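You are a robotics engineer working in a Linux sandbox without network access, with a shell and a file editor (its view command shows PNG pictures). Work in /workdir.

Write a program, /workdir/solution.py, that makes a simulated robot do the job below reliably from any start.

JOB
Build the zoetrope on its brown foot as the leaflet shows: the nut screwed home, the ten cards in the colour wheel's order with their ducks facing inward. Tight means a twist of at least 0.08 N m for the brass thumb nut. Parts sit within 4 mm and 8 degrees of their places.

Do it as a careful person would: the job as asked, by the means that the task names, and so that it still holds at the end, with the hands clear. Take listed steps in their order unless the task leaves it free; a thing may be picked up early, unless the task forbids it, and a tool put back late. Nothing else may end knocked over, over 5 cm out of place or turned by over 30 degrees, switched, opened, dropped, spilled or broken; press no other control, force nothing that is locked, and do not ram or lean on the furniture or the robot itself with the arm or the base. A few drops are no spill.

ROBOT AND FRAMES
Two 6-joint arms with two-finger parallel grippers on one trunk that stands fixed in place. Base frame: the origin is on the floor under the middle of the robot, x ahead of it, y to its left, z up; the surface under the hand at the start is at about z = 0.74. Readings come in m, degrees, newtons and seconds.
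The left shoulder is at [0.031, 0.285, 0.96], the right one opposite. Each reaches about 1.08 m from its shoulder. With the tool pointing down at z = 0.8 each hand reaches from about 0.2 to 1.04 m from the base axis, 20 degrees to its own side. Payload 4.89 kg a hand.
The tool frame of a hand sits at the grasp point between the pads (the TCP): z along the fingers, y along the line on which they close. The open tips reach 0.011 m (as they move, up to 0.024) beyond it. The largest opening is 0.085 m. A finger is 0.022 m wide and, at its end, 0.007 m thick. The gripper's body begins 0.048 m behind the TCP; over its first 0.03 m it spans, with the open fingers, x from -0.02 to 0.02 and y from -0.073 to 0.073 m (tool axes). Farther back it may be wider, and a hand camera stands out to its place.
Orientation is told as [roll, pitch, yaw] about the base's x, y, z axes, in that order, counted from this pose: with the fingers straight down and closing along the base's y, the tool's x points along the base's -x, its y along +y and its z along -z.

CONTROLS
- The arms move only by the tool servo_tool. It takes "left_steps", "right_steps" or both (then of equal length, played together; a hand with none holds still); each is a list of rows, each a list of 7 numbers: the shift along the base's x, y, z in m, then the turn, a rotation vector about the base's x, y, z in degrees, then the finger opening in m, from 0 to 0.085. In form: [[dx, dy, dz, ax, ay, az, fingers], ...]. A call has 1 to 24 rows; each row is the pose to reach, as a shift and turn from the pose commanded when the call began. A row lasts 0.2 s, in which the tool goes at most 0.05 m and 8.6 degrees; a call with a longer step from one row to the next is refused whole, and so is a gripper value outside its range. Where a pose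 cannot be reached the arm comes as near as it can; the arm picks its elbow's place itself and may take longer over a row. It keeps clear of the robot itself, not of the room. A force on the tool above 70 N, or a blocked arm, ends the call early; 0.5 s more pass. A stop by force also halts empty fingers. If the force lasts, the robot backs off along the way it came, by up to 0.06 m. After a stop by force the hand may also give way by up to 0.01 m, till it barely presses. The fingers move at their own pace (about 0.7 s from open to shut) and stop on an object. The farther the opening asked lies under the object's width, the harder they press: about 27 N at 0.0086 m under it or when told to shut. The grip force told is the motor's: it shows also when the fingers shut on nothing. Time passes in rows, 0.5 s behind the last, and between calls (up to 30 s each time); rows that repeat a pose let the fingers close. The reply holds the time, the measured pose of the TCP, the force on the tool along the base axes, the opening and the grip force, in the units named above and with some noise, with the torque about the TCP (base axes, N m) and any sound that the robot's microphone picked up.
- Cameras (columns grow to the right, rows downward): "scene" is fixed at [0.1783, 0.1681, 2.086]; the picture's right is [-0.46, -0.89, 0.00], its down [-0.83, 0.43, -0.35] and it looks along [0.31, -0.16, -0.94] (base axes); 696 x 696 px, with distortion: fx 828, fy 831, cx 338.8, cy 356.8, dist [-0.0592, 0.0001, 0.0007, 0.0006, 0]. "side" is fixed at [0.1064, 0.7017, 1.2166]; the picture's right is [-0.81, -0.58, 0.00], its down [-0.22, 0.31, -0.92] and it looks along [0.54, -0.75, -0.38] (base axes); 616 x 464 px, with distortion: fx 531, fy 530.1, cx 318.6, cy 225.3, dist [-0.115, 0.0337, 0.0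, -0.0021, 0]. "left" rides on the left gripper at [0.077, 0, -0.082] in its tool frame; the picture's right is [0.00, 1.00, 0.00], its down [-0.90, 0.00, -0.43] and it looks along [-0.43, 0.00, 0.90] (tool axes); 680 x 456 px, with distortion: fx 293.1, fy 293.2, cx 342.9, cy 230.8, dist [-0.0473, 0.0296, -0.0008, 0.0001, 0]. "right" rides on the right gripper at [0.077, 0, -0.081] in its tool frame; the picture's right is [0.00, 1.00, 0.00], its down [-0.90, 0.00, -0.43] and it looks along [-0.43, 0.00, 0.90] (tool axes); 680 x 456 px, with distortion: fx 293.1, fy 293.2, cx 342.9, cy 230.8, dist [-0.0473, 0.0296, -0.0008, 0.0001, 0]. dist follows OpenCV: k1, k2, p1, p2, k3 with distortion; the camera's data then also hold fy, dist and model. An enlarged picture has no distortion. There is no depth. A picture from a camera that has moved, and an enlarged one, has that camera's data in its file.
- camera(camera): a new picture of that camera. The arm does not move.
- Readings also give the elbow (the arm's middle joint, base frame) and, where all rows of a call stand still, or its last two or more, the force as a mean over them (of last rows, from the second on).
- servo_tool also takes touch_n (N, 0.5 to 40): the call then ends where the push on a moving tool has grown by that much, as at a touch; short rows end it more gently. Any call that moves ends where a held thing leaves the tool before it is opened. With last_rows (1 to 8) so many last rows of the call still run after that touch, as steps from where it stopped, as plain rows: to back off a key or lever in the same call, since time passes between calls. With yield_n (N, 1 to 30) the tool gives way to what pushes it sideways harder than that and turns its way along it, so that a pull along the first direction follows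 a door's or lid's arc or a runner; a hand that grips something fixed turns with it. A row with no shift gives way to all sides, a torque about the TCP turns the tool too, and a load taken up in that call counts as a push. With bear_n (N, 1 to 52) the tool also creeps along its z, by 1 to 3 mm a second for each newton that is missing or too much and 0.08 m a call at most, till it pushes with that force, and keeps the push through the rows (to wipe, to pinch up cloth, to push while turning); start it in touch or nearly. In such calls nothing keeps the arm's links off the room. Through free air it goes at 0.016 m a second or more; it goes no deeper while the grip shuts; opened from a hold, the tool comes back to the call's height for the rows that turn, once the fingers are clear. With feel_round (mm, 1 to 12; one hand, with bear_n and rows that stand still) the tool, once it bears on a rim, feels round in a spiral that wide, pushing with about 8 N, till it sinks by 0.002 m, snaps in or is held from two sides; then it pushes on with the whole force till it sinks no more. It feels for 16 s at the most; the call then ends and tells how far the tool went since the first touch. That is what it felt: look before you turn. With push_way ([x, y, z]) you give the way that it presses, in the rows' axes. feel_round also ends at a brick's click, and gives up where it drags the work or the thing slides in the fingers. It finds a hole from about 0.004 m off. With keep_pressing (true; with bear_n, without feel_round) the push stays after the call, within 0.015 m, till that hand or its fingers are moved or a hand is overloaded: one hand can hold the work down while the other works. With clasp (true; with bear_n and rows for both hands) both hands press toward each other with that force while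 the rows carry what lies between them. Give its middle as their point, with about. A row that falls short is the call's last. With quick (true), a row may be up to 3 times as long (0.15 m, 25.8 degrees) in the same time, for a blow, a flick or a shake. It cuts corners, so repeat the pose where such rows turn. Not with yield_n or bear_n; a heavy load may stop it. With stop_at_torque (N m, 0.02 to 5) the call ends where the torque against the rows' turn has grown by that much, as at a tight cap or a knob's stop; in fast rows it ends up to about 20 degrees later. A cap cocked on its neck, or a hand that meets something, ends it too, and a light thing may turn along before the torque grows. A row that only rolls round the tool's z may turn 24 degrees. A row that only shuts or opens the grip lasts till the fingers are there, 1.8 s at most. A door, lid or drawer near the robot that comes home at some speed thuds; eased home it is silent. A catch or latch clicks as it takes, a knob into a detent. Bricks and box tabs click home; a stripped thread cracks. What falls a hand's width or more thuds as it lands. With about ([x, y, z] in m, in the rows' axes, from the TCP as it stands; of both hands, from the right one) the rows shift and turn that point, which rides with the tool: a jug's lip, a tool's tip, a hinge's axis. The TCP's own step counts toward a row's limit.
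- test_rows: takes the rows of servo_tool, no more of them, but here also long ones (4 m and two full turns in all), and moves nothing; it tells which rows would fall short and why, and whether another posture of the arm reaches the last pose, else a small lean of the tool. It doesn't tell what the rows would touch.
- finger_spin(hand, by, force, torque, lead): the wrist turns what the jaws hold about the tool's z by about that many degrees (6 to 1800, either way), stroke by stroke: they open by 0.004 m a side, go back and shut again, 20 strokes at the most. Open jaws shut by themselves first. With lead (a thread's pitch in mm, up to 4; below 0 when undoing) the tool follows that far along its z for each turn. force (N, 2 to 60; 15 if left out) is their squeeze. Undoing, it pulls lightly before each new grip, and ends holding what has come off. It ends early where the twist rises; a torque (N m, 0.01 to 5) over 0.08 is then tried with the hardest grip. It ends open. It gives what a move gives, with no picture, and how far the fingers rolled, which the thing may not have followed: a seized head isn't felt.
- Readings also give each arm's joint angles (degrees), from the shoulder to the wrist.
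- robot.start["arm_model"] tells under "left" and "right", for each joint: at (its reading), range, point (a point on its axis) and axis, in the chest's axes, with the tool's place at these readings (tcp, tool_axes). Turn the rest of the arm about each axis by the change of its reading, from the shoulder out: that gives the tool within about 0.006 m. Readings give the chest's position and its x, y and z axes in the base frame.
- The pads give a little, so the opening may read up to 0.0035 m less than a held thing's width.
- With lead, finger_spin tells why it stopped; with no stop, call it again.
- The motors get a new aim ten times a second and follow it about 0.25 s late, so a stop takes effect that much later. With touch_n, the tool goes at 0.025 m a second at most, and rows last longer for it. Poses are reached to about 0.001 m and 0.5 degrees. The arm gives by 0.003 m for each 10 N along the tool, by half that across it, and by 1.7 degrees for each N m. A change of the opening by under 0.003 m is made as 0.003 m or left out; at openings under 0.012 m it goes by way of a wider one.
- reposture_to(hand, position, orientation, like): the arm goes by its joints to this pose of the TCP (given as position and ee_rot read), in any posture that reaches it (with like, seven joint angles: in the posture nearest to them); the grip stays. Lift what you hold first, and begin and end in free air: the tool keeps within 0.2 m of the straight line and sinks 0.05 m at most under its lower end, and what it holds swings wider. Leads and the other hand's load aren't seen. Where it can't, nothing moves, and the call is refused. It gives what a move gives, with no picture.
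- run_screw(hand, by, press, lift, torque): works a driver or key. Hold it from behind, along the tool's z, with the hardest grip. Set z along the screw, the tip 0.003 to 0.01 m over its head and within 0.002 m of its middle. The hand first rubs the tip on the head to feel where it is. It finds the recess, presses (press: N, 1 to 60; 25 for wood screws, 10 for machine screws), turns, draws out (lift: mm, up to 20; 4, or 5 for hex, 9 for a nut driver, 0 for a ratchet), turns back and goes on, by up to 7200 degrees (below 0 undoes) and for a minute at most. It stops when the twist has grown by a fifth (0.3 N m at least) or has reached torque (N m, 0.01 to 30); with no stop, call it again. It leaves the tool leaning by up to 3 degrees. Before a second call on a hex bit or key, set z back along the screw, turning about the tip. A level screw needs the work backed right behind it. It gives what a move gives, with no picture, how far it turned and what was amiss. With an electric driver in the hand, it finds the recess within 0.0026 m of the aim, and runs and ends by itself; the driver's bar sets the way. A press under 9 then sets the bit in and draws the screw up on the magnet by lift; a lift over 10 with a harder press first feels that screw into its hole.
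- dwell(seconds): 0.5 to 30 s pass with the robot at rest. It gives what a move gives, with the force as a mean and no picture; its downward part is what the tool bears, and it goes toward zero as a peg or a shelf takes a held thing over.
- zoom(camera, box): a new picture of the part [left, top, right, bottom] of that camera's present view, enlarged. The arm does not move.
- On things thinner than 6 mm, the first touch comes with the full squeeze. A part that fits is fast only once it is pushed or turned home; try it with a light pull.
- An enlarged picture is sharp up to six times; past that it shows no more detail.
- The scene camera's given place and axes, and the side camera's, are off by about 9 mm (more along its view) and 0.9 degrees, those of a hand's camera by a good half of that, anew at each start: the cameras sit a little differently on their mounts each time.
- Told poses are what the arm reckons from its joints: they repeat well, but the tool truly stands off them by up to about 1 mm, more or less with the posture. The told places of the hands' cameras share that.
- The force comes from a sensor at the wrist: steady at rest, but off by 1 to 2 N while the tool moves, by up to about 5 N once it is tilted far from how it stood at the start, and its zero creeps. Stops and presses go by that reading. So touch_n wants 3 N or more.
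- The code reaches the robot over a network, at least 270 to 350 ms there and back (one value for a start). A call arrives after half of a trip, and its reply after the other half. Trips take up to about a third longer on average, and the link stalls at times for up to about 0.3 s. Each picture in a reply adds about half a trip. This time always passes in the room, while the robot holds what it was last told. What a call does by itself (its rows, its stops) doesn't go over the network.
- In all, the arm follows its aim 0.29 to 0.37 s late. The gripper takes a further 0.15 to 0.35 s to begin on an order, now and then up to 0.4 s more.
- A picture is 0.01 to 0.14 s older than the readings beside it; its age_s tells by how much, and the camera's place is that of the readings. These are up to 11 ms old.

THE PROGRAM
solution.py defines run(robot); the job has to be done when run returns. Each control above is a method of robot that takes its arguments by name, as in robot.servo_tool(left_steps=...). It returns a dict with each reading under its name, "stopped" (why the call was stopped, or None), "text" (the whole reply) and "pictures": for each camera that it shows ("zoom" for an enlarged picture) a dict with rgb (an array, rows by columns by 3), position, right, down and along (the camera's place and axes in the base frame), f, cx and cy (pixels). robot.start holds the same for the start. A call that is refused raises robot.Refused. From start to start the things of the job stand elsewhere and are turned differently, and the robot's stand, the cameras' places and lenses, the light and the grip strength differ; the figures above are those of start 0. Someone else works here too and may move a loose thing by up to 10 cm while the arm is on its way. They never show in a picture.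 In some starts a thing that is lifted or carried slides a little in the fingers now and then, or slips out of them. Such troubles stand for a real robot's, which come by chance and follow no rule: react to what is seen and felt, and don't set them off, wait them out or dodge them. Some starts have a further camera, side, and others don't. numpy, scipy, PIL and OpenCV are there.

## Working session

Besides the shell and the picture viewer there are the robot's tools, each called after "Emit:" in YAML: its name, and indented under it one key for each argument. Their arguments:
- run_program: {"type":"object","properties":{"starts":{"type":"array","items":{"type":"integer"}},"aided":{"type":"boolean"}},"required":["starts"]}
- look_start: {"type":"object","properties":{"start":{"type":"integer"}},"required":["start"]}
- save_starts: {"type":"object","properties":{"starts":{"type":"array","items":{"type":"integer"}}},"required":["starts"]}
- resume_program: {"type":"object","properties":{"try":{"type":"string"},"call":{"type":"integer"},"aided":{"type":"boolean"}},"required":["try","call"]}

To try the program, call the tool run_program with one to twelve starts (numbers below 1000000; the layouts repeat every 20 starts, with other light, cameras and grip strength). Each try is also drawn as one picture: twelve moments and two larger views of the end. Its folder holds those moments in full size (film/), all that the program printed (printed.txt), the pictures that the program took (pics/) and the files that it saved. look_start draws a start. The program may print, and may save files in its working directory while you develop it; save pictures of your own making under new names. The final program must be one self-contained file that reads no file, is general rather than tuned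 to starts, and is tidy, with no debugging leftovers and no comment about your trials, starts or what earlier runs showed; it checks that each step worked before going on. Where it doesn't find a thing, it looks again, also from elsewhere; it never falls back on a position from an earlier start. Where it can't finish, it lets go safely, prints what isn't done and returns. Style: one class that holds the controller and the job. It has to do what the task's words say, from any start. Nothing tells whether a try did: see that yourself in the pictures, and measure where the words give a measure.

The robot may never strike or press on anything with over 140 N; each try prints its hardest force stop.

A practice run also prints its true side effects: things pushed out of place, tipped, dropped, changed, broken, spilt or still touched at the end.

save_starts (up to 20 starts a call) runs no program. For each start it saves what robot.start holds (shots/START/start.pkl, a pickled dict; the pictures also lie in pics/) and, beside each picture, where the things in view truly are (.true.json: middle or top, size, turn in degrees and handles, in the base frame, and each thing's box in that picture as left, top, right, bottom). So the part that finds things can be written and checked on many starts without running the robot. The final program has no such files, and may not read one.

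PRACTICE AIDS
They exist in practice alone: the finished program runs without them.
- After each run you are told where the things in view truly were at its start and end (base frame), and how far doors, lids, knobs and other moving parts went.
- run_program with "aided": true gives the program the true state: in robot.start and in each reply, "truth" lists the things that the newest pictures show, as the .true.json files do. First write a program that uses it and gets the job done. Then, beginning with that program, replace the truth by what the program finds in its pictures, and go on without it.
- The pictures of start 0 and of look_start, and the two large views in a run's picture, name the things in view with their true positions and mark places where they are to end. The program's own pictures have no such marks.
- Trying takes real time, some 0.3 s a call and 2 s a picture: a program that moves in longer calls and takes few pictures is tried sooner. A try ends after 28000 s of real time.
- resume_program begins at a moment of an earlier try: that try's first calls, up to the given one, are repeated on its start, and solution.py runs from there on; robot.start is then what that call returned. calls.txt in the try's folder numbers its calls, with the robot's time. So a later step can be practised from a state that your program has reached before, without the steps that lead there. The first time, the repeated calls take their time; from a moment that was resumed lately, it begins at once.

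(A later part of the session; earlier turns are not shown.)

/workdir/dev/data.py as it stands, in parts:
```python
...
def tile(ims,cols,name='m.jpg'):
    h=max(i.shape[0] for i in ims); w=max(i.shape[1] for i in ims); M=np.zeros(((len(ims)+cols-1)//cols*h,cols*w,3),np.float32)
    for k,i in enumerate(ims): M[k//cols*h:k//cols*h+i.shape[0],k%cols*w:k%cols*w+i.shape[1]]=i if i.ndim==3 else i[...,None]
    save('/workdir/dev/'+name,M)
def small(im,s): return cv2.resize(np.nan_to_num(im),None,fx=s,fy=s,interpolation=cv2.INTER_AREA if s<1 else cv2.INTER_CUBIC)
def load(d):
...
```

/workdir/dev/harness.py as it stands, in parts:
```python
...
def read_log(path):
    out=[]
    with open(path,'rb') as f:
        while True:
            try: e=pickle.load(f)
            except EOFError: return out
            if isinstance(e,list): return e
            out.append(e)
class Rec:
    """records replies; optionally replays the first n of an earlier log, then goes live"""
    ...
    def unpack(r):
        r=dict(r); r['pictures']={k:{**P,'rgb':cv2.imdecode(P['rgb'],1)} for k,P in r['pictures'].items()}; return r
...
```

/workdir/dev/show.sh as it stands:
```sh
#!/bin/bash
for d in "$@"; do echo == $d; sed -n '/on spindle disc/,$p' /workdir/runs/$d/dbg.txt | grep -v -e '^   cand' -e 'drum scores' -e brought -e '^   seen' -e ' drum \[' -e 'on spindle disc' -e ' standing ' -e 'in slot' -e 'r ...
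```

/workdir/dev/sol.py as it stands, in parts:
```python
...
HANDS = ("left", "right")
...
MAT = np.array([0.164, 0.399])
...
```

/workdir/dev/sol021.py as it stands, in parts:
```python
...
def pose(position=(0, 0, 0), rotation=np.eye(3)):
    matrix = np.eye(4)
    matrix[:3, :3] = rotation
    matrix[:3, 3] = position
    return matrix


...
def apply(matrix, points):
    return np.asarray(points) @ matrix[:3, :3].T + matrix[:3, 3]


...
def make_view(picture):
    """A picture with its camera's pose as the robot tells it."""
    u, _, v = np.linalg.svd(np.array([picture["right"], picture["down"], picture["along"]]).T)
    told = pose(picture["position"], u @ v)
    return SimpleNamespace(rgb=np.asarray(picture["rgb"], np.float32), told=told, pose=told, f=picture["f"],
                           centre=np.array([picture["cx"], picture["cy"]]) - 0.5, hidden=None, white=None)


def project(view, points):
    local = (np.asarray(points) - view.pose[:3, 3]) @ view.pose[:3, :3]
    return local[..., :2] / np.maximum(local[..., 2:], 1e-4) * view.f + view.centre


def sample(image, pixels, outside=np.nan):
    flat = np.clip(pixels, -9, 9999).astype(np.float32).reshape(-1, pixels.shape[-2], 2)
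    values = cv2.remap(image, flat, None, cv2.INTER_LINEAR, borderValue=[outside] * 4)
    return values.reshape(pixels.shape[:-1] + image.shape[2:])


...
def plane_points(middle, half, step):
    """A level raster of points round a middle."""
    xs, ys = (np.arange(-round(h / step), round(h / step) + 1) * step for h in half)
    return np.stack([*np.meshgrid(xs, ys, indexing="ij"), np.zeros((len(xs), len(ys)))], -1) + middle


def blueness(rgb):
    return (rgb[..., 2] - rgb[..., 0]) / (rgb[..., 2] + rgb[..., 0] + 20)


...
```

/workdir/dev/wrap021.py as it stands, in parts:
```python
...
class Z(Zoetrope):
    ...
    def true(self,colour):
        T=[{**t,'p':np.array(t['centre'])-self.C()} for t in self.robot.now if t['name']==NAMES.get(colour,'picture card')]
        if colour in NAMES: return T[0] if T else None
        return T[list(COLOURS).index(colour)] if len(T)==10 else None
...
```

```bash
cd /workdir/dev; ./show.sh 021_start560 021_start563 021_start566 021_start573 | grep -v 'way round\|l spindle\|SOUND' | cut -c1-125; cat ../runs/021_start571/dbg.txt | cut -c1-200
```

```text
== 021_start560
[155 331s] r STOP INJECTED drop [-60.8 -83.6 143.6] F [0.2, -0.4, 0.2] w 0.0
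FOUND 175 green err 0.9 share 0.55 [ -61. -115. 16.] -180.0 66
FOUND 190 green err 1.0 share 0.59 [ -61. -115. 16.] -180.0 66
plan width 896 ('right', ([90., -0., -6.]), 'cost 6.48 clear 1.9 spare 304')
[195 414s] r gripped width [ -61. -100.1 24.5] F [0.2, -0.8, 1.1] w 0.0361
[195 414s] r lift [-30. 0. 22.] [ -61. -100.1 24.5] F [0.2, -0.8, 1.1] w 0.0361
plan width 600 ('right', ([ 45., -0., -30.]), 'cost 0.65 clear 12.4 spare 258')
[199 427s] r STOP touch [-113.1 188. 25.8] F [1.3, -1.8, 2.8] w 0.0361
[199 427s] r laid down [-120. 180. 0.] [-113.1 188. 25.8] F [1.3, -1.8, 2.8] w 0.0361
FOUND 217 green err 1.6 share 0.88 [-121. 181. 1.] 135.0 90
plan width 576 ('left', ([45., 0., 15.]), 'cost 0.36 clear 27.9 spare 332')
[221 476s] l gripped width [-103.4 198. 24.7] F [-0.9, 2.0, 3.9] w 0.0361
[221 476s] l lift [ 0. 0. 22.] [-103.4 198. 24.7] F [-0.9, 2.0, 3.9] w 0.0361
[227 492s] r gripped card [-93.6 99.3 171.9] F [1.3, -2.9, 3.1] w 0.0025
RECOVERED green True (([-23., -51., 80.]), 3, 0)
[266 568s] r STOP INJECTED drop [ -26.7 -130. 171.9] F [0.4, -0.6, -0.2] w 0.0
FOUND 286 purple err 1.0 share 0.63 [ -12. -152. 52.] -137.0 9
FOUND 301 purple err 1.7 share 0.57 [ -12. -152. 52.] -137.0 9
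plan width 988 ('right', ([-47., -0., 1.]), 'cost 4.40 clear 6.5 spare 254')
[306 653s] r gripped width [ -14.3 -149.4 100.4] F [-0.1, -0.9, 0.5] w 0.0361
[306 653s] r lift [-11. -10. 22.] [ -14.3 -149.4 100.4] F [-0.1, -0.9, 0.5] w 0.0361
plan width 600 ('right', ([ 45., -0., -45.]), 'cost 7.95 clear 27.0 spare 341')
[310 666s] r laid down [-120. 180. 0.] [-148.2 151.8 50.8] F [0.5, -3.7, 5.2] w 0.0361
FOUND 328 purple err 1.8 share 0.94 [-127. 174. 1.] -43.0 90
plan width 576 ('left', ([47., -0., 15.]), 'cost 0.39 clear 27.9 spare 339')
[333 717s] l gripped width [-110. 191. 24.4] F [-0.8, 0.9, 4.1] w 0.0361
[333 717s] l lift [ 0. 0. 22.] [-110. 191. 24.4] F [-0.8, 0.9, 4.1] w 0.0361
[340 737s] r gripped card [-93.3 99.3 172.7] F [1.1, -2.5, 3.2] w 0.0
plan width 600 ('left', ([ 0., 0., 15.]), 'cost 2.31 clear 26.6 spare 284')
[345 753s] l STOP the held thing left the tool [-96.5 179.3 26.8] F [0.3, 0.7, 1.0] w 0.0325
[345 753s] l laid down [-120. 180. 0.] [-96.5 179.3 26.8] F [0.3, 0.7, 1.0] w 0.0325
FOUND 362 purple err 1.6 share 0.97 [-122. 181. 1.] -91.0 90
plan width 578 ('left', ([-1., 0., 15.]), 'cost 0.29 clear 27.9 spare 283')
[366 800s] l gripped width [-98. 180.6 24.3] F [0.6, 1.5, 1.3] w 0.0361
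[366 800s] l lift [ 0. 0. 22.] [-98. 180.6 24.3] F [0.6, 1.5, 1.3] w 0.0361
[373 821s] r gripped card [-92.5 99.3 172.8] F [0.8, -3.4, 3.9] w 0.0025
RECOVERED purple True (([-23., -51., 80.]), 4, 0)
[411 898s] r STOP INJECTED drop [ -52.6 -138.2 171.8] F [-0.5, -0.2, 0.4] w 0.0
FOUND 431 white err 1.8 share 0.91 [ -70. -153. 17.] -142.0 90
plan width 578 ('right', ([-52., -0., -20.]), 'cost 5.46 clear 6.1 spare 337')
[437 958s] r gripped width [ -75.3 -143.9 41.8] F [1.2, 2.2, 5.5] w 0.0361
[437 958s] r lift [ 0. 0. 22.] [ -75.3 -143.9 41.8] F [1.2, 2.2, 5.5] w 0.0361
plan width 600 ('right', ([ 45., -0., -15.]), 'cost 3.51 clear 31.7 spare 228')
[441 972s] r STOP touch [-127.4 175.2 25.8] F [0.7, -1.2, 2.2] w 0.0361
[441 972s] r laid down [-120. 180. 0.] [-127.4 175.2 25.8] F [0.7, -1.2, 2.2] w 0.0361
FOUND 459 white err 1.9 share 0.97 [-122. 181. 1.] -45.0 90
plan width 576 ('left', ([45., -0., 15.]), 'cost 0.36 clear 27.9 spare 334')
[463 1022s] l gripped width [-104.5 197.4 24.6] F [-0.8, 2.6, 5.6] w 0.0361
[463 1022s] l lift [ 0. 0. 22.] [-104.5 197.4 24.6] F [-0.8, 2.6, 5.6] w 0.0361
[470 1042s] r gripped card [-94.5 98.7 172.3] F [1.3, -2.8, 4.0] w 0.0025
RECOVERED white True (([-22., -51., 80.]), 4, -1)
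[507 1118s] r STOP INJECTED drop [-60.3 -82.9 143.1] F [-0.2, 0.1, 1.0] w 0.0
[518 1137s] r pinched 270 [-60.3 -62.3 125.4] F [0.0, -0.1, 1.3] w 0.0
[529 1156s] r pinched 270 [-60.1 -62.6 125.2] F [0.3, 0.2, 1.3] w 0.0
[540 1175s] r pinched 270 [-60.5 -62.6 125.7] F [-0.2, -0.1, 1.2] w 0.0
[551 1194s] r pinched 270 [-60.5 -62.5 125.4] F [0.1, -0.1, 1.0] w 0.0
[562 1213s] r pinched 270 [-60.3 -62.6 125.4] F [0.5, -0.4, 0.3] w 0.0
Stopped: the cards in the drum are not as they should be
Not done: washer, nut, tightening, teal card, blue card, pink card, band
real 1144 calls 566
== 021_start563
[168 358s] r STOP INJECTED drop [-60.9 -83.6 143.1] F [-0.7, -0.2, -0.5] w 0.0
FOUND 188 blue err 2.0 share 0.55 [-62. -81. 36.] -180.0 7
FOUND 203 blue err 1.4 share 0.61 [-62. -81. 36.] -180.0 7
plan card 72 ('right', ([ 0., -7., 0.]), 'cost 2.97 clear 4.5 spare 166')
[207 436s] r gripped card [-61.8 -76.5 85.7] F [-0.1, -0.2, -0.1] w 0.0022
[207 436s] r lift [ -8. -13. 8.] [-61.8 -76.5 85.7] F [-0.1, -0.2, -0.1] w 0.0022
RECOVERED blue True (([-23., -52., 80.]), 3, 0)
[243 513s] r STOP INJECTED drop [-61.7 -83.5 142.5] F [0.5, -0.3, -0.8] w 0.0
[254 533s] r pinched 269 [-61.5 -63.5 125.5] F [0.3, 0.0, 0.2] w 0.0
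[265 553s] r pinched 269 [-61.7 -63.2 125.3] F [0.9, 0.2, -0.5] w 0.0
[276 574s] r pinched 269 [-61.3 -63.1 125.5] F [-0.3, -0.5, -0.1] w 0.0
[289 598s] r pinched 270 [-59.7 -62.9 125.3] F [0.2, -0.1, -0.2] w 0.0
[301 619s] r pinched 270 [-60.3 -63. 125.6] F [0.7, -0.3, -0.2] w 0.0
Stopped: the cards in the drum are not as they should be
Not done: washer, nut, tightening, purple card, pink card, brown card, white card, band
real 536 calls 305
== 021_start566
[135 305s] r STOP INJECTED drop [-61.1 -83.8 142.6] F [0.5, -0.9, -0.7] w 0.0
FOUND 155 brown err 2.0 share 0.56 [-59. -81. 36.] -179.0 8
FOUND 170 brown err 2.1 share 0.54 [-59. -81. 36.] -179.0 8
plan card 72 ('right', ([-0., -8., -0.]), 'cost 6.11 clear 1.3 spare 229')
[174 388s] r gripped card [-58.5 -74.7 83. ] F [0.7, -0.9, -0.4] w 0.0023
[174 388s] r lift [-15. -26. 22.] [-58.5 -74.7 83. ] F [0.7, -0.9, -0.4] w 0.0023
RECOVERED brown True (([-22., -53., 80.]), 0, 0)
[215 470s] r STOP INJECTED drop [-62.5 -63.8 133.2] F [0.4, -1.7, -0.4] w 0.0023
[234 508s] r STOP INJECTED drop [ -38.5 -194.5 171.4] F [0.3, -2.0, -1.1] w 0.0
FOUND 254 teal err 1.1 share 0.73 [ -4. -171. 17.] -1.0 90
FOUND 269 teal err 1.5 share 0.71 [ -4. -171. 17.] -1.0 90
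plan width 576 ('right', ([-91., -0., 15.]), 'cost 3.47 clear 17.8 spare 252')
[275 594s] r gripped width [ -2.4 -197. 42. ] F [-0.2, -1.8, 5.9] w 0.036
[275 594s] r lift [14. 5. 22.] [ -2.4 -197. 42. ] F [-0.2, -1.8, 5.9] w 0.036
plan width 600 ('right', ([ 0., 0., 15.]), 'cost 0.70 clear 28.7 spare 85')
[279 607s] r STOP touch [-94. 182.3 27. ] F [1.1, -1.1, 0.6] w 0.036
[279 607s] r laid down [-120. 180. 0.] [-94. 182.3 27. ] F [1.1, -1.1, 0.6] w 0.036
FOUND 297 teal err 1.5 share 0.90 [-119. 182. 1.] 90.0 90
plan width 576 ('left', ([ 0., 0., 15.]), 'cost 0.30 clear 27.8 spare 215')
[301 660s] l gripped width [-94.6 181.7 24.3] F [0.8, -0.4, 2.6] w 0.036
[301 660s] l lift [ 0. 0. 22.] [-94.6 181.7 24.3] F [0.8, -0.4, 2.6] w 0.036
[307 678s] r gripped card [-94.4 99.7 173.4] F [-3.2, -4.1, 0.8] w 0.0023
RECOVERED teal True (([-23., -52., 80.]), 4, 0)
[344 754s] r STOP INJECTED drop [-61.1 -84.1 143.6] F [1.0, -1.4, -0.7] w 0.0
FOUND 364 yellow err 1.1 share 0.69 [ -59. -115. 16.] -180.0 66
FOUND 379 yellow err 1.1 share 0.71 [ -59. -115. 16.] -180.0 66
plan width 902 ('right', ([90., 0., -6.]), 'cost 6.47 clear 1.9 spare 273')
[384 842s] r gripped width [ -58.3 -100.8 24.7] F [1.2, -2.0, 0.4] w 0.036
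[384 842s] r lift [-30. 0. 22.] [ -58.3 -100.8 24.7] F [1.2, -2.0, 0.4] w 0.036
plan width 600 ('right', ([ 45., -0., -30.]), 'cost 0.63 clear 12.4 spare 260')
[388 855s] r STOP touch [-112.9 186.6 26.9] F [-1.0, -2.7, 0.3] w 0.036
[388 855s] r laid down [-120. 180. 0.] [-112.9 186.6 26.9] F [-1.0, -2.7, 0.3] w 0.036
FOUND 406 yellow err 1.8 share 0.97 [-117. 182. 1.] 134.0 90
plan width 576 ('left', ([44., -0., 15.]), 'cost 0.37 clear 27.8 spare 266')
[411 910s] l gripped width [-99.9 198.3 25. ] F [-0.7, 0.4, 2.7] w 0.0357
[411 910s] l lift [ 0. 0. 22.] [-99.9 198.3 25. ] F [-0.7, 0.4, 2.7] w 0.0357
[417 927s] r gripped card [-93.1 98.3 173. ] F [-3.3, -3.6, 0.1] w 0.0023
RECOVERED yellow True (([-23., -51., 80.]), 4, -1)
Not done: washer, nut, tightening, orange card, green card, blue card, white card, band
real 917 calls 452
== 021_start573
[135 294s] r STOP INJECTED drop [-60.4 -84.4 143. ] F [0.3, -0.4, 0.1] w 0.0
FOUND 155 green err 0.9 share 0.56 [ -61. -115. 16.] 180.0 66
FOUND 170 green err 0.4 share 0.58 [ -61. -115. 16.] 180.0 66
plan width 828 ('right', ([90., -0., -8.]), 'cost 6.92 clear 1.7 spare 307')
[174 378s] r STOP touch [-60.7 -98.8 24.3] F [0.1, 0.3, 1.0] w 0.046
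[175 380s] r gripped width [-60.5 -99.2 25.6] F [-0.5, -0.1, 3.3] w 0.036
[175 380s] r lift [-30. 0. 22.] [-60.5 -99.2 25.6] F [-0.5, -0.1, 3.3] w 0.036
plan width 600 ('right', ([ 45., -0., -30.]), 'cost 0.63 clear 14.3 spare 256')
[179 394s] r STOP touch [-111.4 187.5 26.5] F [-1.3, 2.6, 0.3] w 0.036
[179 394s] r laid down [-120. 180. 0.] [-111.4 187.5 26.5] F [-1.3, 2.6, 0.3] w 0.036
FOUND 197 green err 1.5 share 0.89 [-120. 179. 1.] 135.0 90
plan width 576 ('left', ([45., 0., 15.]), 'cost 0.36 clear 27.9 spare 331')
[201 446s] l gripped width [-103.6 196. 24.3] F [0.2, 0.2, 2.9] w 0.036
[201 446s] l lift [ 0. 0. 22.] [-103.6 196. 24.3] F [0.2, 0.2, 2.9] w 0.036
[207 463s] r gripped card [-94. 98.7 172.6] F [-1.5, 3.4, 0.5] w 0.0025
RECOVERED green True (([-22., -52., 80.]), 3, 0)
[243 537s] r STOP INJECTED drop [-58.4 -82.6 143.5] F [-0.8, -0.2, 0.4] w 0.0
FOUND 263 blue err 2.2 share 0.45 [-56. -89. 36.] -169.0 2
FOUND 278 blue err 2.1 share 0.53 [-56. -89. 36.] -169.0 2
plan card 72 ('right', ([10., -2., -1.]), 'cost 3.13 clear 3.8 spare 270')
[282 617s] r gripped card [-55.3 -86.5 84.1] F [0.0, 0.3, 0.1] w 0.0025
[282 617s] r lift [-11. -10. 22.] [-55.3 -86.5 84.1] F [0.0, 0.3, 0.1] w 0.0025
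RECOVERED blue True (([-22., -52., 80.]), 3, 0)
[318 689s] r STOP INJECTED drop [ -81.3 -196.9 171.5] F [0.3, -0.9, 0.5] w 0.0
FOUND 338 orange err 1.9 share 0.45 [ -92. -238. 52.] -110.0 6
FOUND 353 orange err 2.1 share 0.57 [ -92. -238. 52.] -110.0 6
plan width 984 ('right', ([-17., 0., -1.]), 'cost 4.04 clear 6.4 spare 372')
[357 773s] r gripped width [ -93.5 -237.3 70. ] F [-0.4, -0.3, 0.8] w 0.036
[357 773s] r lift [ 23. -19. 22.] [ -93.5 -237.3 70. ] F [-0.4, -0.3, 0.8] w 0.036
plan width 600 ('right', ([ 45., -0., -45.]), 'cost 8.93 clear 29.1 spare 314')
[361 787s] r laid down [-120. 180. 0.] [-130.7 169.6 36.8] F [-1.5, 3.6, 1.0] w 0.036
FOUND 379 orange err 1.6 share 0.94 [-128. 173. 1.] -46.0 90
plan width 576 ('left', ([44., -0., 15.]), 'cost 0.38 clear 27.8 spare 337')
[383 839s] l gripped width [-111.8 189.5 24.4] F [1.1, 1.5, 3.2] w 0.036
[383 839s] l lift [ 0. 0. 22.] [-111.8 189.5 24.4] F [1.1, 1.5, 3.2] w 0.036
[390 860s] r gripped card [-93.1 99. 172.2] F [-1.5, 3.5, 0.7] w 0.0025
RECOVERED orange True (([-22., -52., 80.]), 3, 0)
[427 937s] r STOP INJECTED drop [-60.2 -83.5 143.6] F [0.2, 0.2, 0.8] w 0.0
FOUND 447 brown err 49.7 share 0.27 [ -51. -129. 17.] -173.0 90
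FOUND 462 brown err 1.5 share 0.69 [ -51. -129. 17.] -173.0 90
plan width 728 ('right', ([97., -0., 15.]), 'cost 3.55 clear 28.0 spare 285')
[468 1026s] r gripped width [ -47.1 -159.6 41.7] F [-1.5, -1.1, 7.8] w 0.036
[468 1026s] r lift [ 0. 0. 22.] [ -47.1 -159.6 41.7] F [-1.5, -1.1, 7.8] w 0.036
plan width 600 ('right', ([45., 0., 15.]), 'cost 0.54 clear 28.4 spare 120')
[472 1039s] r STOP touch [-141.8 157.4 25.6] F [0.4, -0.2, 1.9] w 0.036
[472 1039s] r laid down [-120. 180. 0.] [-141.8 157.4 25.6] F [0.4, -0.2, 1.9] w 0.036
FOUND 490 brown err 1.2 share 0.81 [-119. 180. 1.] 135.0 90
plan width 576 ('left', ([45., -0., 15.]), 'cost 0.36 clear 27.8 spare 331')
[494 1091s] l gripped width [-102.4 196.4 24.5] F [0.3, 0.8, 3.0] w 0.036
[494 1091s] l lift [ 0. 0. 22.] [-102.4 196.4 24.5] F [0.3, 0.8, 3.0] w 0.036
[500 1108s] r gripped card [-93.8 99.6 173.1] F [-1.1, 3.9, -0.2] w 0.0025
RECOVERED brown True (([-22., -51., 80.]), 3, -1)
Not done: washer, nut, tightening, yellow card, teal card, pink card, white card, band
real 1110 calls 534
Stopped: the mat's grid was not found
Not done: bead, disc, washer, nut, tightening, red card, orange card, yellow card, green card, teal card, blue card, purple card, pink card, brown card, white card, band
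real 40 calls 23
```

```bash
cd /workdir/dev; cat t46.py | head -20; python - <<'E'
from data import *
from harness import *
L=read_log('/workdir/runs/021_start571/log.pkl')
ims=[]
for k,(n,kw,r) in enumerate(L):
    r=Rec.unpack(r)
    for c,P in r['pictures'].items():
        if c in('zoom','right','left'): ims.append(small(P['rgb'].astype(np.float32),0.5)); print(k,c,kw.get('camera'),np.median(P['rgb'][200:300,250:450],(0,1)))
tile(ims,4)
E
```

```text
from data import *
import sol
r=Rec(None,'../runs/017_start531/log.pkl'); z=Zoetrope(r); z.set_up(); V=[]; old=sol.card_colour
def hook(v,p,h):
    c=old(v,p,h); 
    if not V or V[-1] is not v: V.append(v); print('\nwhite',v.white.round(),end=' ')
    px=project(v,apply(p,[0,0.0012,.068])); print(c.round(2),v.rgb[int(px[1]),int(px[0])].astype(int),end=' '); return c
sol.card_colour=hook
try: z.read_rack()
except RuntimeError: pass
tile([small(v.rgb,.7) for v in V[:3]],3)
0 right None [235. 162. 124.]
0 left None [148.  169.5 187. ]
3 zoom left [112. 138. 176.]
5 zoom left [108. 138. 177.]
7 zoom left [106. 135. 175.]
9 zoom left [112. 141. 176.]
11 zoom left [126. 157. 193.]
14 zoom left [114. 138. 168.]
17 zoom right [157. 132. 134.]
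19 zoom right [174. 150. 142.]
21 zoom right [132. 122. 122.]
```

View /workdir/dev/m.jpg

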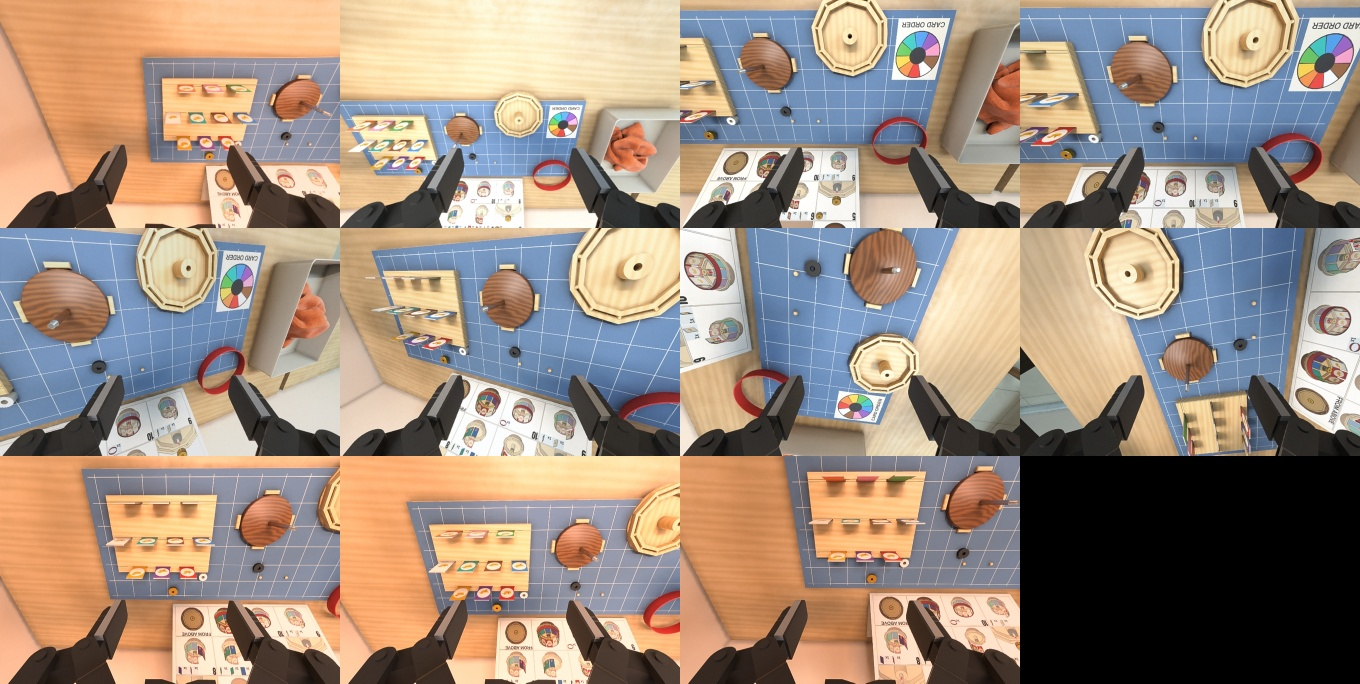

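Emit:
save_starts:
  starts: [2000,2001,2002,2003,2004,2005,2006,2007,2008,2009,2010,2011,2012,2013,2014,2015,2016,2017,2018,2019]

```text
shots/2000: start.pkl, pics/000_scene.true.json, pics/000_right.true.json, pics/000_left.true.json, pics/000_side.true.json
shots/2001: start.pkl, pics/000_scene.true.json, pics/000_right.true.json, pics/000_left.true.json, pics/000_side.true.json
shots/2002: start.pkl, pics/000_scene.true.json, pics/000_right.true.json, pics/000_left.true.json, pics/000_side.true.json
shots/2003: start.pkl, pics/000_scene.true.json, pics/000_right.true.json, pics/000_left.true.json, pics/000_side.true.json
shots/2004: start.pkl, pics/000_scene.true.json, pics/000_right.true.json, pics/000_left.true.json, pics/000_side.true.json
shots/2005: start.pkl, pics/000_scene.true.json, pics/000_right.true.json, pics/000_left.true.json, pics/000_side.true.json
shots/2006: start.pkl, pics/000_scene.true.json, pics/000_right.true.json, pics/000_left.true.json, pics/000_side.true.json
shots/2007: start.pkl, pics/000_scene.true.json, pics/000_right.true.json, pics/000_left.true.json, pics/000_side.true.json
shots/2008: start.pkl, pics/000_scene.true.json, pics/000_right.true.json, pics/000_left.true.json, pics/000_side.true.json
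shots/2009: start.pkl, pics/000_scene.true.json, pics/000_right.true.json, pics/000_left.true.json, pics/000_side.true.json
shots/2010: start.pkl, pics/000_scene.true.json, pics/000_right.true.json, pics/000_left.true.json, pics/000_side.true.json
shots/2011: start.pkl, pics/000_scene.true.json, pics/000_right.true.json, pics/000_left.true.json, pics/000_side.true.json
shots/2012: start.pkl, pics/000_scene.true.json, pics/000_right.true.json, pics/000_left.true.json, pics/000_side.true.json
shots/2013: start.pkl, pics/000_scene.true.json, pics/000_right.true.json, pics/000_left.true.json, pics/000_side.true.json
shots/2014: start.pkl, pics/000_scene.true.json, pics/000_right.true.json, pics/000_left.true.json, pics/000_side.true.json
shots/2015: start.pkl, pics/000_scene.true.json, pics/000_right.true.json, pics/000_left.true.json, pics/000_side.true.json
shots/2016: start.pkl, pics/000_scene.true.json, pics/000_right.true.json, pics/000_left.true.json, pics/000_side.true.json
shots/2017: start.pkl, pics/000_scene.true.json, pics/000_right.true.json, pics/000_left.true.json, pics/000_side.true.json
shots/2018: start.pkl, pics/000_scene.true.json, pics/000_right.true.json, pics/000_left.true.json, pics/000_side.true.json
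shots/2019: start.pkl, pics/000_scene.true.json, pics/000_right.true.json, pics/000_left.true.json, pics/000_side.true.json
```

Emit:
save_starts:
  starts: [2020,2021,2022,2023,2024,2025,2026,2027,2028,2029,2030,2031,2032,2033,2034,2035,2036,2037,2038,2039]

```text
shots/2020: start.pkl, pics/000_scene.true.json, pics/000_right.true.json, pics/000_left.true.json, pics/000_side.true.json
shots/2021: start.pkl, pics/000_scene.true.json, pics/000_right.true.json, pics/000_left.true.json, pics/000_side.true.json
shots/2022: start.pkl, pics/000_scene.true.json, pics/000_right.true.json, pics/000_left.true.json, pics/000_side.true.json
shots/2023: start.pkl, pics/000_scene.true.json, pics/000_right.true.json, pics/000_left.true.json, pics/000_side.true.json
shots/2024: start.pkl, pics/000_scene.true.json, pics/000_right.true.json, pics/000_left.true.json, pics/000_side.true.json
shots/2025: start.pkl, pics/000_scene.true.json, pics/000_right.true.json, pics/000_left.true.json, pics/000_side.true.json
shots/2026: start.pkl, pics/000_scene.true.json, pics/000_right.true.json, pics/000_left.true.json, pics/000_side.true.json
shots/2027: start.pkl, pics/000_scene.true.json, pics/000_right.true.json, pics/000_left.true.json, pics/000_side.true.json
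shots/2028: start.pkl, pics/000_scene.true.json, pics/000_right.true.json, pics/000_left.true.json, pics/000_side.true.json
shots/2029: start.pkl, pics/000_scene.true.json, pics/000_right.true.json, pics/000_left.true.json, pics/000_side.true.json
shots/2030: start.pkl, pics/000_scene.true.json, pics/000_right.true.json, pics/000_left.true.json, pics/000_side.true.json
shots/2031: start.pkl, pics/000_scene.true.json, pics/000_right.true.json, pics/000_left.true.json, pics/000_side.true.json
shots/2032: start.pkl, pics/000_scene.true.json, pics/000_right.true.json, pics/000_left.true.json, pics/000_side.true.json
shots/2033: start.pkl, pics/000_scene.true.json, pics/000_right.true.json, pics/000_left.true.json, pics/000_side.true.json
shots/2034: start.pkl, pics/000_scene.true.json, pics/000_right.true.json, pics/000_left.true.json, pics/000_side.true.json
shots/2035: start.pkl, pics/000_scene.true.json, pics/000_right.true.json, pics/000_left.true.json, pics/000_side.true.json
shots/2036: start.pkl, pics/000_scene.true.json, pics/000_right.true.json, pics/000_left.true.json, pics/000_side.true.json
shots/2037: start.pkl, pics/000_scene.true.json, pics/000_right.true.json, pics/000_left.true.json, pics/000_side.true.json
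shots/2038: start.pkl, pics/000_scene.true.json, pics/000_right.true.json, pics/000_left.true.json, pics/000_side.true.json
shots/2039: start.pkl, pics/000_scene.true.json, pics/000_right.true.json, pics/000_left.true.json, pics/000_side.true.json
```

Emit:
save_starts:
  starts: [2040,2041,2042,2043,2044,2045,2046,2047,2048,2049,2050,2051,2052,2053,2054,2055,2056,2057,2058,2059]

```text
shots/2040: start.pkl, pics/000_scene.true.json, pics/000_right.true.json, pics/000_left.true.json, pics/000_side.true.json
shots/2041: start.pkl, pics/000_scene.true.json, pics/000_right.true.json, pics/000_left.true.json, pics/000_side.true.json
shots/2042: start.pkl, pics/000_scene.true.json, pics/000_right.true.json, pics/000_left.true.json, pics/000_side.true.json
shots/2043: start.pkl, pics/000_scene.true.json, pics/000_right.true.json, pics/000_left.true.json, pics/000_side.true.json
shots/2044: start.pkl, pics/000_scene.true.json, pics/000_right.true.json, pics/000_left.true.json, pics/000_side.true.json
shots/2045: start.pkl, pics/000_scene.true.json, pics/000_right.true.json, pics/000_left.true.json, pics/000_side.true.json
shots/2046: start.pkl, pics/000_scene.true.json, pics/000_right.true.json, pics/000_left.true.json, pics/000_side.true.json
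shots/2047: start.pkl, pics/000_scene.true.json, pics/000_right.true.json, pics/000_left.true.json, pics/000_side.true.json
shots/2048: start.pkl, pics/000_scene.true.json, pics/000_right.true.json, pics/000_left.true.json, pics/000_side.true.json
shots/2049: start.pkl, pics/000_scene.true.json, pics/000_right.true.json, pics/000_left.true.json, pics/000_side.true.json
shots/2050: start.pkl, pics/000_scene.true.json, pics/000_right.true.json, pics/000_left.true.json, pics/000_side.true.json
shots/2051: start.pkl, pics/000_scene.true.json, pics/000_right.true.json, pics/000_left.true.json, pics/000_side.true.json
shots/2052: start.pkl, pics/000_scene.true.json, pics/000_right.true.json, pics/000_left.true.json, pics/000_side.true.json
shots/2053: start.pkl, pics/000_scene.true.json, pics/000_right.true.json, pics/000_left.true.json, pics/000_side.true.json
shots/2054: start.pkl, pics/000_scene.true.json, pics/000_right.true.json, pics/000_left.true.json, pics/000_side.true.json
shots/2055: start.pkl, pics/000_scene.true.json, pics/000_right.true.json, pics/000_left.true.json, pics/000_side.true.json
shots/2056: start.pkl, pics/000_scene.true.json, pics/000_right.true.json, pics/000_left.true.json, pics/000_side.true.json
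shots/2057: start.pkl, pics/000_scene.true.json, pics/000_right.true.json, pics/000_left.true.json, pics/000_side.true.json
shots/2058: start.pkl, pics/000_scene.true.json, pics/000_right.true.json, pics/000_left.true.json, pics/000_side.true.json
shots/2059: start.pkl, pics/000_scene.true.json, pics/000_right.true.json, pics/000_left.true.json, pics/000_side.true.json
```

Emit:
save_starts:
  starts: [2060,2061,2062,2063,2064,2065,2066,2067,2068,2069,2070,2071,2072,2073,2074,2075,2076,2077,2078,2079]

```text
shots/2060: start.pkl, pics/000_scene.true.json, pics/000_right.true.json, pics/000_left.true.json, pics/000_side.true.json
shots/2061: start.pkl, pics/000_scene.true.json, pics/000_right.true.json, pics/000_left.true.json, pics/000_side.true.json
shots/2062: start.pkl, pics/000_scene.true.json, pics/000_right.true.json, pics/000_left.true.json, pics/000_side.true.json
shots/2063: start.pkl, pics/000_scene.true.json, pics/000_right.true.json, pics/000_left.true.json, pics/000_side.true.json
shots/2064: start.pkl, pics/000_scene.true.json, pics/000_right.true.json, pics/000_left.true.json, pics/000_side.true.json
shots/2065: start.pkl, pics/000_scene.true.json, pics/000_right.true.json, pics/000_left.true.json, pics/000_side.true.json
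shots/2066: start.pkl, pics/000_scene.true.json, pics/000_right.true.json, pics/000_left.true.json, pics/000_side.true.json
shots/2067: start.pkl, pics/000_scene.true.json, pics/000_right.true.json, pics/000_left.true.json, pics/000_side.true.json
shots/2068: start.pkl, pics/000_scene.true.json, pics/000_right.true.json, pics/000_left.true.json, pics/000_side.true.json
shots/2069: start.pkl, pics/000_scene.true.json, pics/000_right.true.json, pics/000_left.true.json, pics/000_side.true.json
shots/2070: start.pkl, pics/000_scene.true.json, pics/000_right.true.json, pics/000_left.true.json, pics/000_side.true.json
shots/2071: start.pkl, pics/000_scene.true.json, pics/000_right.true.json, pics/000_left.true.json, pics/000_side.true.json
shots/2072: start.pkl, pics/000_scene.true.json, pics/000_right.true.json, pics/000_left.true.json, pics/000_side.true.json
shots/2073: start.pkl, pics/000_scene.true.json, pics/000_right.true.json, pics/000_left.true.json, pics/000_side.true.json
shots/2074: start.pkl, pics/000_scene.true.json, pics/000_right.true.json, pics/000_left.true.json, pics/000_side.true.json
shots/2075: start.pkl, pics/000_scene.true.json, pics/000_right.true.json, pics/000_left.true.json, pics/000_side.true.json
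shots/2076: start.pkl, pics/000_scene.true.json, pics/000_right.true.json, pics/000_left.true.json, pics/000_side.true.json
shots/2077: start.pkl, pics/000_scene.true.json, pics/000_right.true.json, pics/000_left.true.json, pics/000_side.true.json
shots/2078: start.pkl, pics/000_scene.true.json, pics/000_right.true.json, pics/000_left.true.json, pics/000_side.true.json
shots/2079: start.pkl, pics/000_scene.true.json, pics/000_right.true.json, pics/000_left.true.json, pics/000_side.true.json
```

Emit:
save_starts:
  starts: [2080,2081,2082,2083,2084,2085,2086,2087,2088,2089,2090,2091,2092,2093,2094,2095,2096,2097,2098,2099]

```text
shots/2080: start.pkl, pics/000_scene.true.json, pics/000_right.true.json, pics/000_left.true.json, pics/000_side.true.json
shots/2081: start.pkl, pics/000_scene.true.json, pics/000_right.true.json, pics/000_left.true.json, pics/000_side.true.json
shots/2082: start.pkl, pics/000_scene.true.json, pics/000_right.true.json, pics/000_left.true.json, pics/000_side.true.json
shots/2083: start.pkl, pics/000_scene.true.json, pics/000_right.true.json, pics/000_left.true.json, pics/000_side.true.json
shots/2084: start.pkl, pics/000_scene.true.json, pics/000_right.true.json, pics/000_left.true.json, pics/000_side.true.json
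shots/2085: start.pkl, pics/000_scene.true.json, pics/000_right.true.json, pics/000_left.true.json, pics/000_side.true.json
shots/2086: start.pkl, pics/000_scene.true.json, pics/000_right.true.json, pics/000_left.true.json, pics/000_side.true.json
shots/2087: start.pkl, pics/000_scene.true.json, pics/000_right.true.json, pics/000_left.true.json, pics/000_side.true.json
shots/2088: start.pkl, pics/000_scene.true.json, pics/000_right.true.json, pics/000_left.true.json, pics/000_side.true.json
shots/2089: start.pkl, pics/000_scene.true.json, pics/000_right.true.json, pics/000_left.true.json, pics/000_side.true.json
shots/2090: start.pkl, pics/000_scene.true.json, pics/000_right.true.json, pics/000_left.true.json, pics/000_side.true.json
shots/2091: start.pkl, pics/000_scene.true.json, pics/000_right.true.json, pics/000_left.true.json, pics/000_side.true.json
shots/2092: start.pkl, pics/000_scene.true.json, pics/000_right.true.json, pics/000_left.true.json, pics/000_side.true.json
shots/2093: start.pkl, pics/000_scene.true.json, pics/000_right.true.json, pics/000_left.true.json, pics/000_side.true.json
shots/2094: start.pkl, pics/000_scene.true.json, pics/000_right.true.json, pics/000_left.true.json, pics/000_side.true.json
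shots/2095: start.pkl, pics/000_scene.true.json, pics/000_right.true.json, pics/000_left.true.json, pics/000_side.true.json
shots/2096: start.pkl, pics/000_scene.true.json, pics/000_right.true.json, pics/000_left.true.json, pics/000_side.true.json
shots/2097: start.pkl, pics/000_scene.true.json, pics/000_right.true.json, pics/000_left.true.json, pics/000_side.true.json
shots/2098: start.pkl, pics/000_scene.true.json, pics/000_right.true.json, pics/000_left.true.json, pics/000_side.true.json
shots/2099: start.pkl, pics/000_scene.true.json, pics/000_right.true.json, pics/000_left.true.json, pics/000_side.true.json
```

```bash
cd /workdir/dev; ls ../shots | wc -l; cat > t48.py <<'E'
from data import *
from harness import *
import json,os
S={}
for d in glob.glob('../shots/*'):
    st=pickle.load(open(d+'/start.pkl','rb')); T=json.load(open(d+'/pics/000_scene.true.json')); T=T if isinstance(T,list) else T['things']
    S[int(d.split('/')[-1])]=(st['pictures'],{t['name']:t for t in T})
for d in glob.glob('../runs/0[12]*'):
    try:
        e=pickle.load(open(d+'/log.pkl','rb'))
        if isinstance(e,list): e=e[0]
        r=Rec.unpack(e[2]); S.setdefault(int(d.split('start')[1]),(r['pictures'],{t['name']:t for t in r['truth']}))
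    except Exception as x: pass
for s,(P,T) in list(S.items()):
    if 'zoetrope foot' not in T: del S[s]
def board(T): return pose(np.r_[np.array(T['zoetrope foot']['centre'][:2])+[0.06,0],0.756])
if __name__=='__main__':
    R=[]
    for s,(P,T) in S.items():
        for h in HANDS:
            v=make_view(P[h]); px=project(v,apply(board(T),plane_points(np.zeros(3),MAT-0.02,0.004))); c=sample(v.rgb,px).reshape(-1,3); c=c[np.isfinite(c[:,0])]; c=c[c.max(1)>70]
            if len(c)<200: print('few',s,h); continue
            b=blueness(c); m=np.median(c[b>np.percentile(b,60)],0)
            g=v.rgb.mean(2); hp=g-cv2.GaussianBlur(g,(0,0),1.5); noise=np.median(np.abs(hp[:150]))*1.48; sharp=np.percentile(np.hypot(*np.gradient(g)),99.5)
            R.append((s,h,*m,blueness(m),np.log(m[1]/np.sqrt(m[0]*m[2])),noise,sharp,(v.rgb>=254).any(2).mean()))
    A=np.array([r[2:] for r in R]); print(len(A))
    for j,n in enumerate('R G B blue green noise sharp clip'.split()):
        o=np.argsort(A[:,j]); print(n,np.percentile(A[:,j],[0,2,10,50,90,98,100]).round(2),[str(R[k][0])+R[k][1][0] for k in o[:4]],[str(R[k][0])+R[k][1][0] for k in o[-4:]])
    pickle.dump(R,open('cams.pkl','wb'))
E
python t48.py
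```

```text
120
354
R [ 87.66  96.89 106.13 124.63 142.08 151.82 181.56] ['2016l', '316r', '2063l', '2026l'] ['2077r', '229r', '2092r', '2061r']
G [112.98 127.61 138.08 156.09 176.49 189.64 211.28] ['316r', '2052r', '2003l', '2016l'] ['2077r', '229r', '2092r', '2061r']
B [141.16 153.08 167.15 188.68 216.13 234.63 247.89] ['2052r', '316r', '2003l', '2071r'] ['2061r', '2092r', '2077r', '229r']
blue [0.07 0.14 0.16 0.2  0.23 0.26 0.29] ['571r', '2048r', '323r', '2049l'] ['2063l', '2022l', '4r', '523r']
green [-0.04 -0.01  0.    0.02  0.04  0.05  0.07] ['571r', '2009r', '323r', '17l'] ['4r', '2076l', '16l', '2063l']
noise [0.56 0.65 0.8  1.26 2.05 2.73 3.51] ['17l', '223l', '9l', '326r'] ['547l', '2082l', '2028l', '307l']
sharp [36.75 41.31 46.73 59.31 74.39 83.61 96.87] ['2052r', '2018l', '238l', '409l'] ['101l', '2049l', '7l', '2l']
clip [0.   0.   0.   0.1  0.37 0.53 0.65] ['2052r', '2083r', '2029r', '233l'] ['221r', '2061r', '2077r', '2092r']
```

```bash
cd /workdir/runs; for s in 560 563; do grep 'drum scores' 021_start$s/dbg.txt | tail -2; done; python - <<'E'
import glob,re,numpy as np
v=[]
for f in glob.glob('01[678]_*/dbg.txt')+glob.glob('021_*/dbg.txt'):
    for l in open(f):
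        if 'drum scores' in l: v+=[float(x) for x in l.split('[')[1].split(']')[0].split()]
print(np.histogram(v,np.arange(0.2,1.5,0.05)))
E
cd ../dev; python - <<'E'
from data import *
from harness import *
ims=[]
for s in (560,563):
    L=read_log(f'/workdir/runs/021_start{s}/log.pkl'); Z=[k for k,e in enumerate(L) if e[0]=='zoom' and e[1]['box'][2]-e[1]['box'][0]<670]
    ims.append(Rec.unpack(L[Z[-1]][2])['pictures']['zoom']['rgb'].astype(np.float32))
tile(ims,2)
E
```

```text
   drum scores [1.34 1.3  1.38 1.39 0.41 0.4  0.41 0.84 0.96 1.35]
   drum scores [1.34 1.32 1.39 1.39 0.39 0.37 0.39 0.81 0.95 1.35]
   drum scores [1.35 1.35 1.39 0.35 0.34 0.34 0.36 0.88 1.32 1.34]
   drum scores [1.35 1.35 1.39 0.35 0.34 0.34 0.35 0.87 1.31 1.35]
(array([ 10,  29, 132, 163,  65,   9,   3,   4,   2,   0,   0,   2,   9,
        15,  21,  67,   0,   0,   0,   1,   3,  15,  66, 112,   1]), array([0.2 , 0.25, 0.3 , 0.35, 0.4 , 0.45, 0.5 , 0.55, 0.6 , 0.65, 0.7 ,
       0.75, 0.8 , 0.85, 0.9 , 0.95, 1.  , 1.05, 1.1 , 1.15, 1.2 , 1.25,
       1.3 , 1.35, 1.4 , 1.45]))
```

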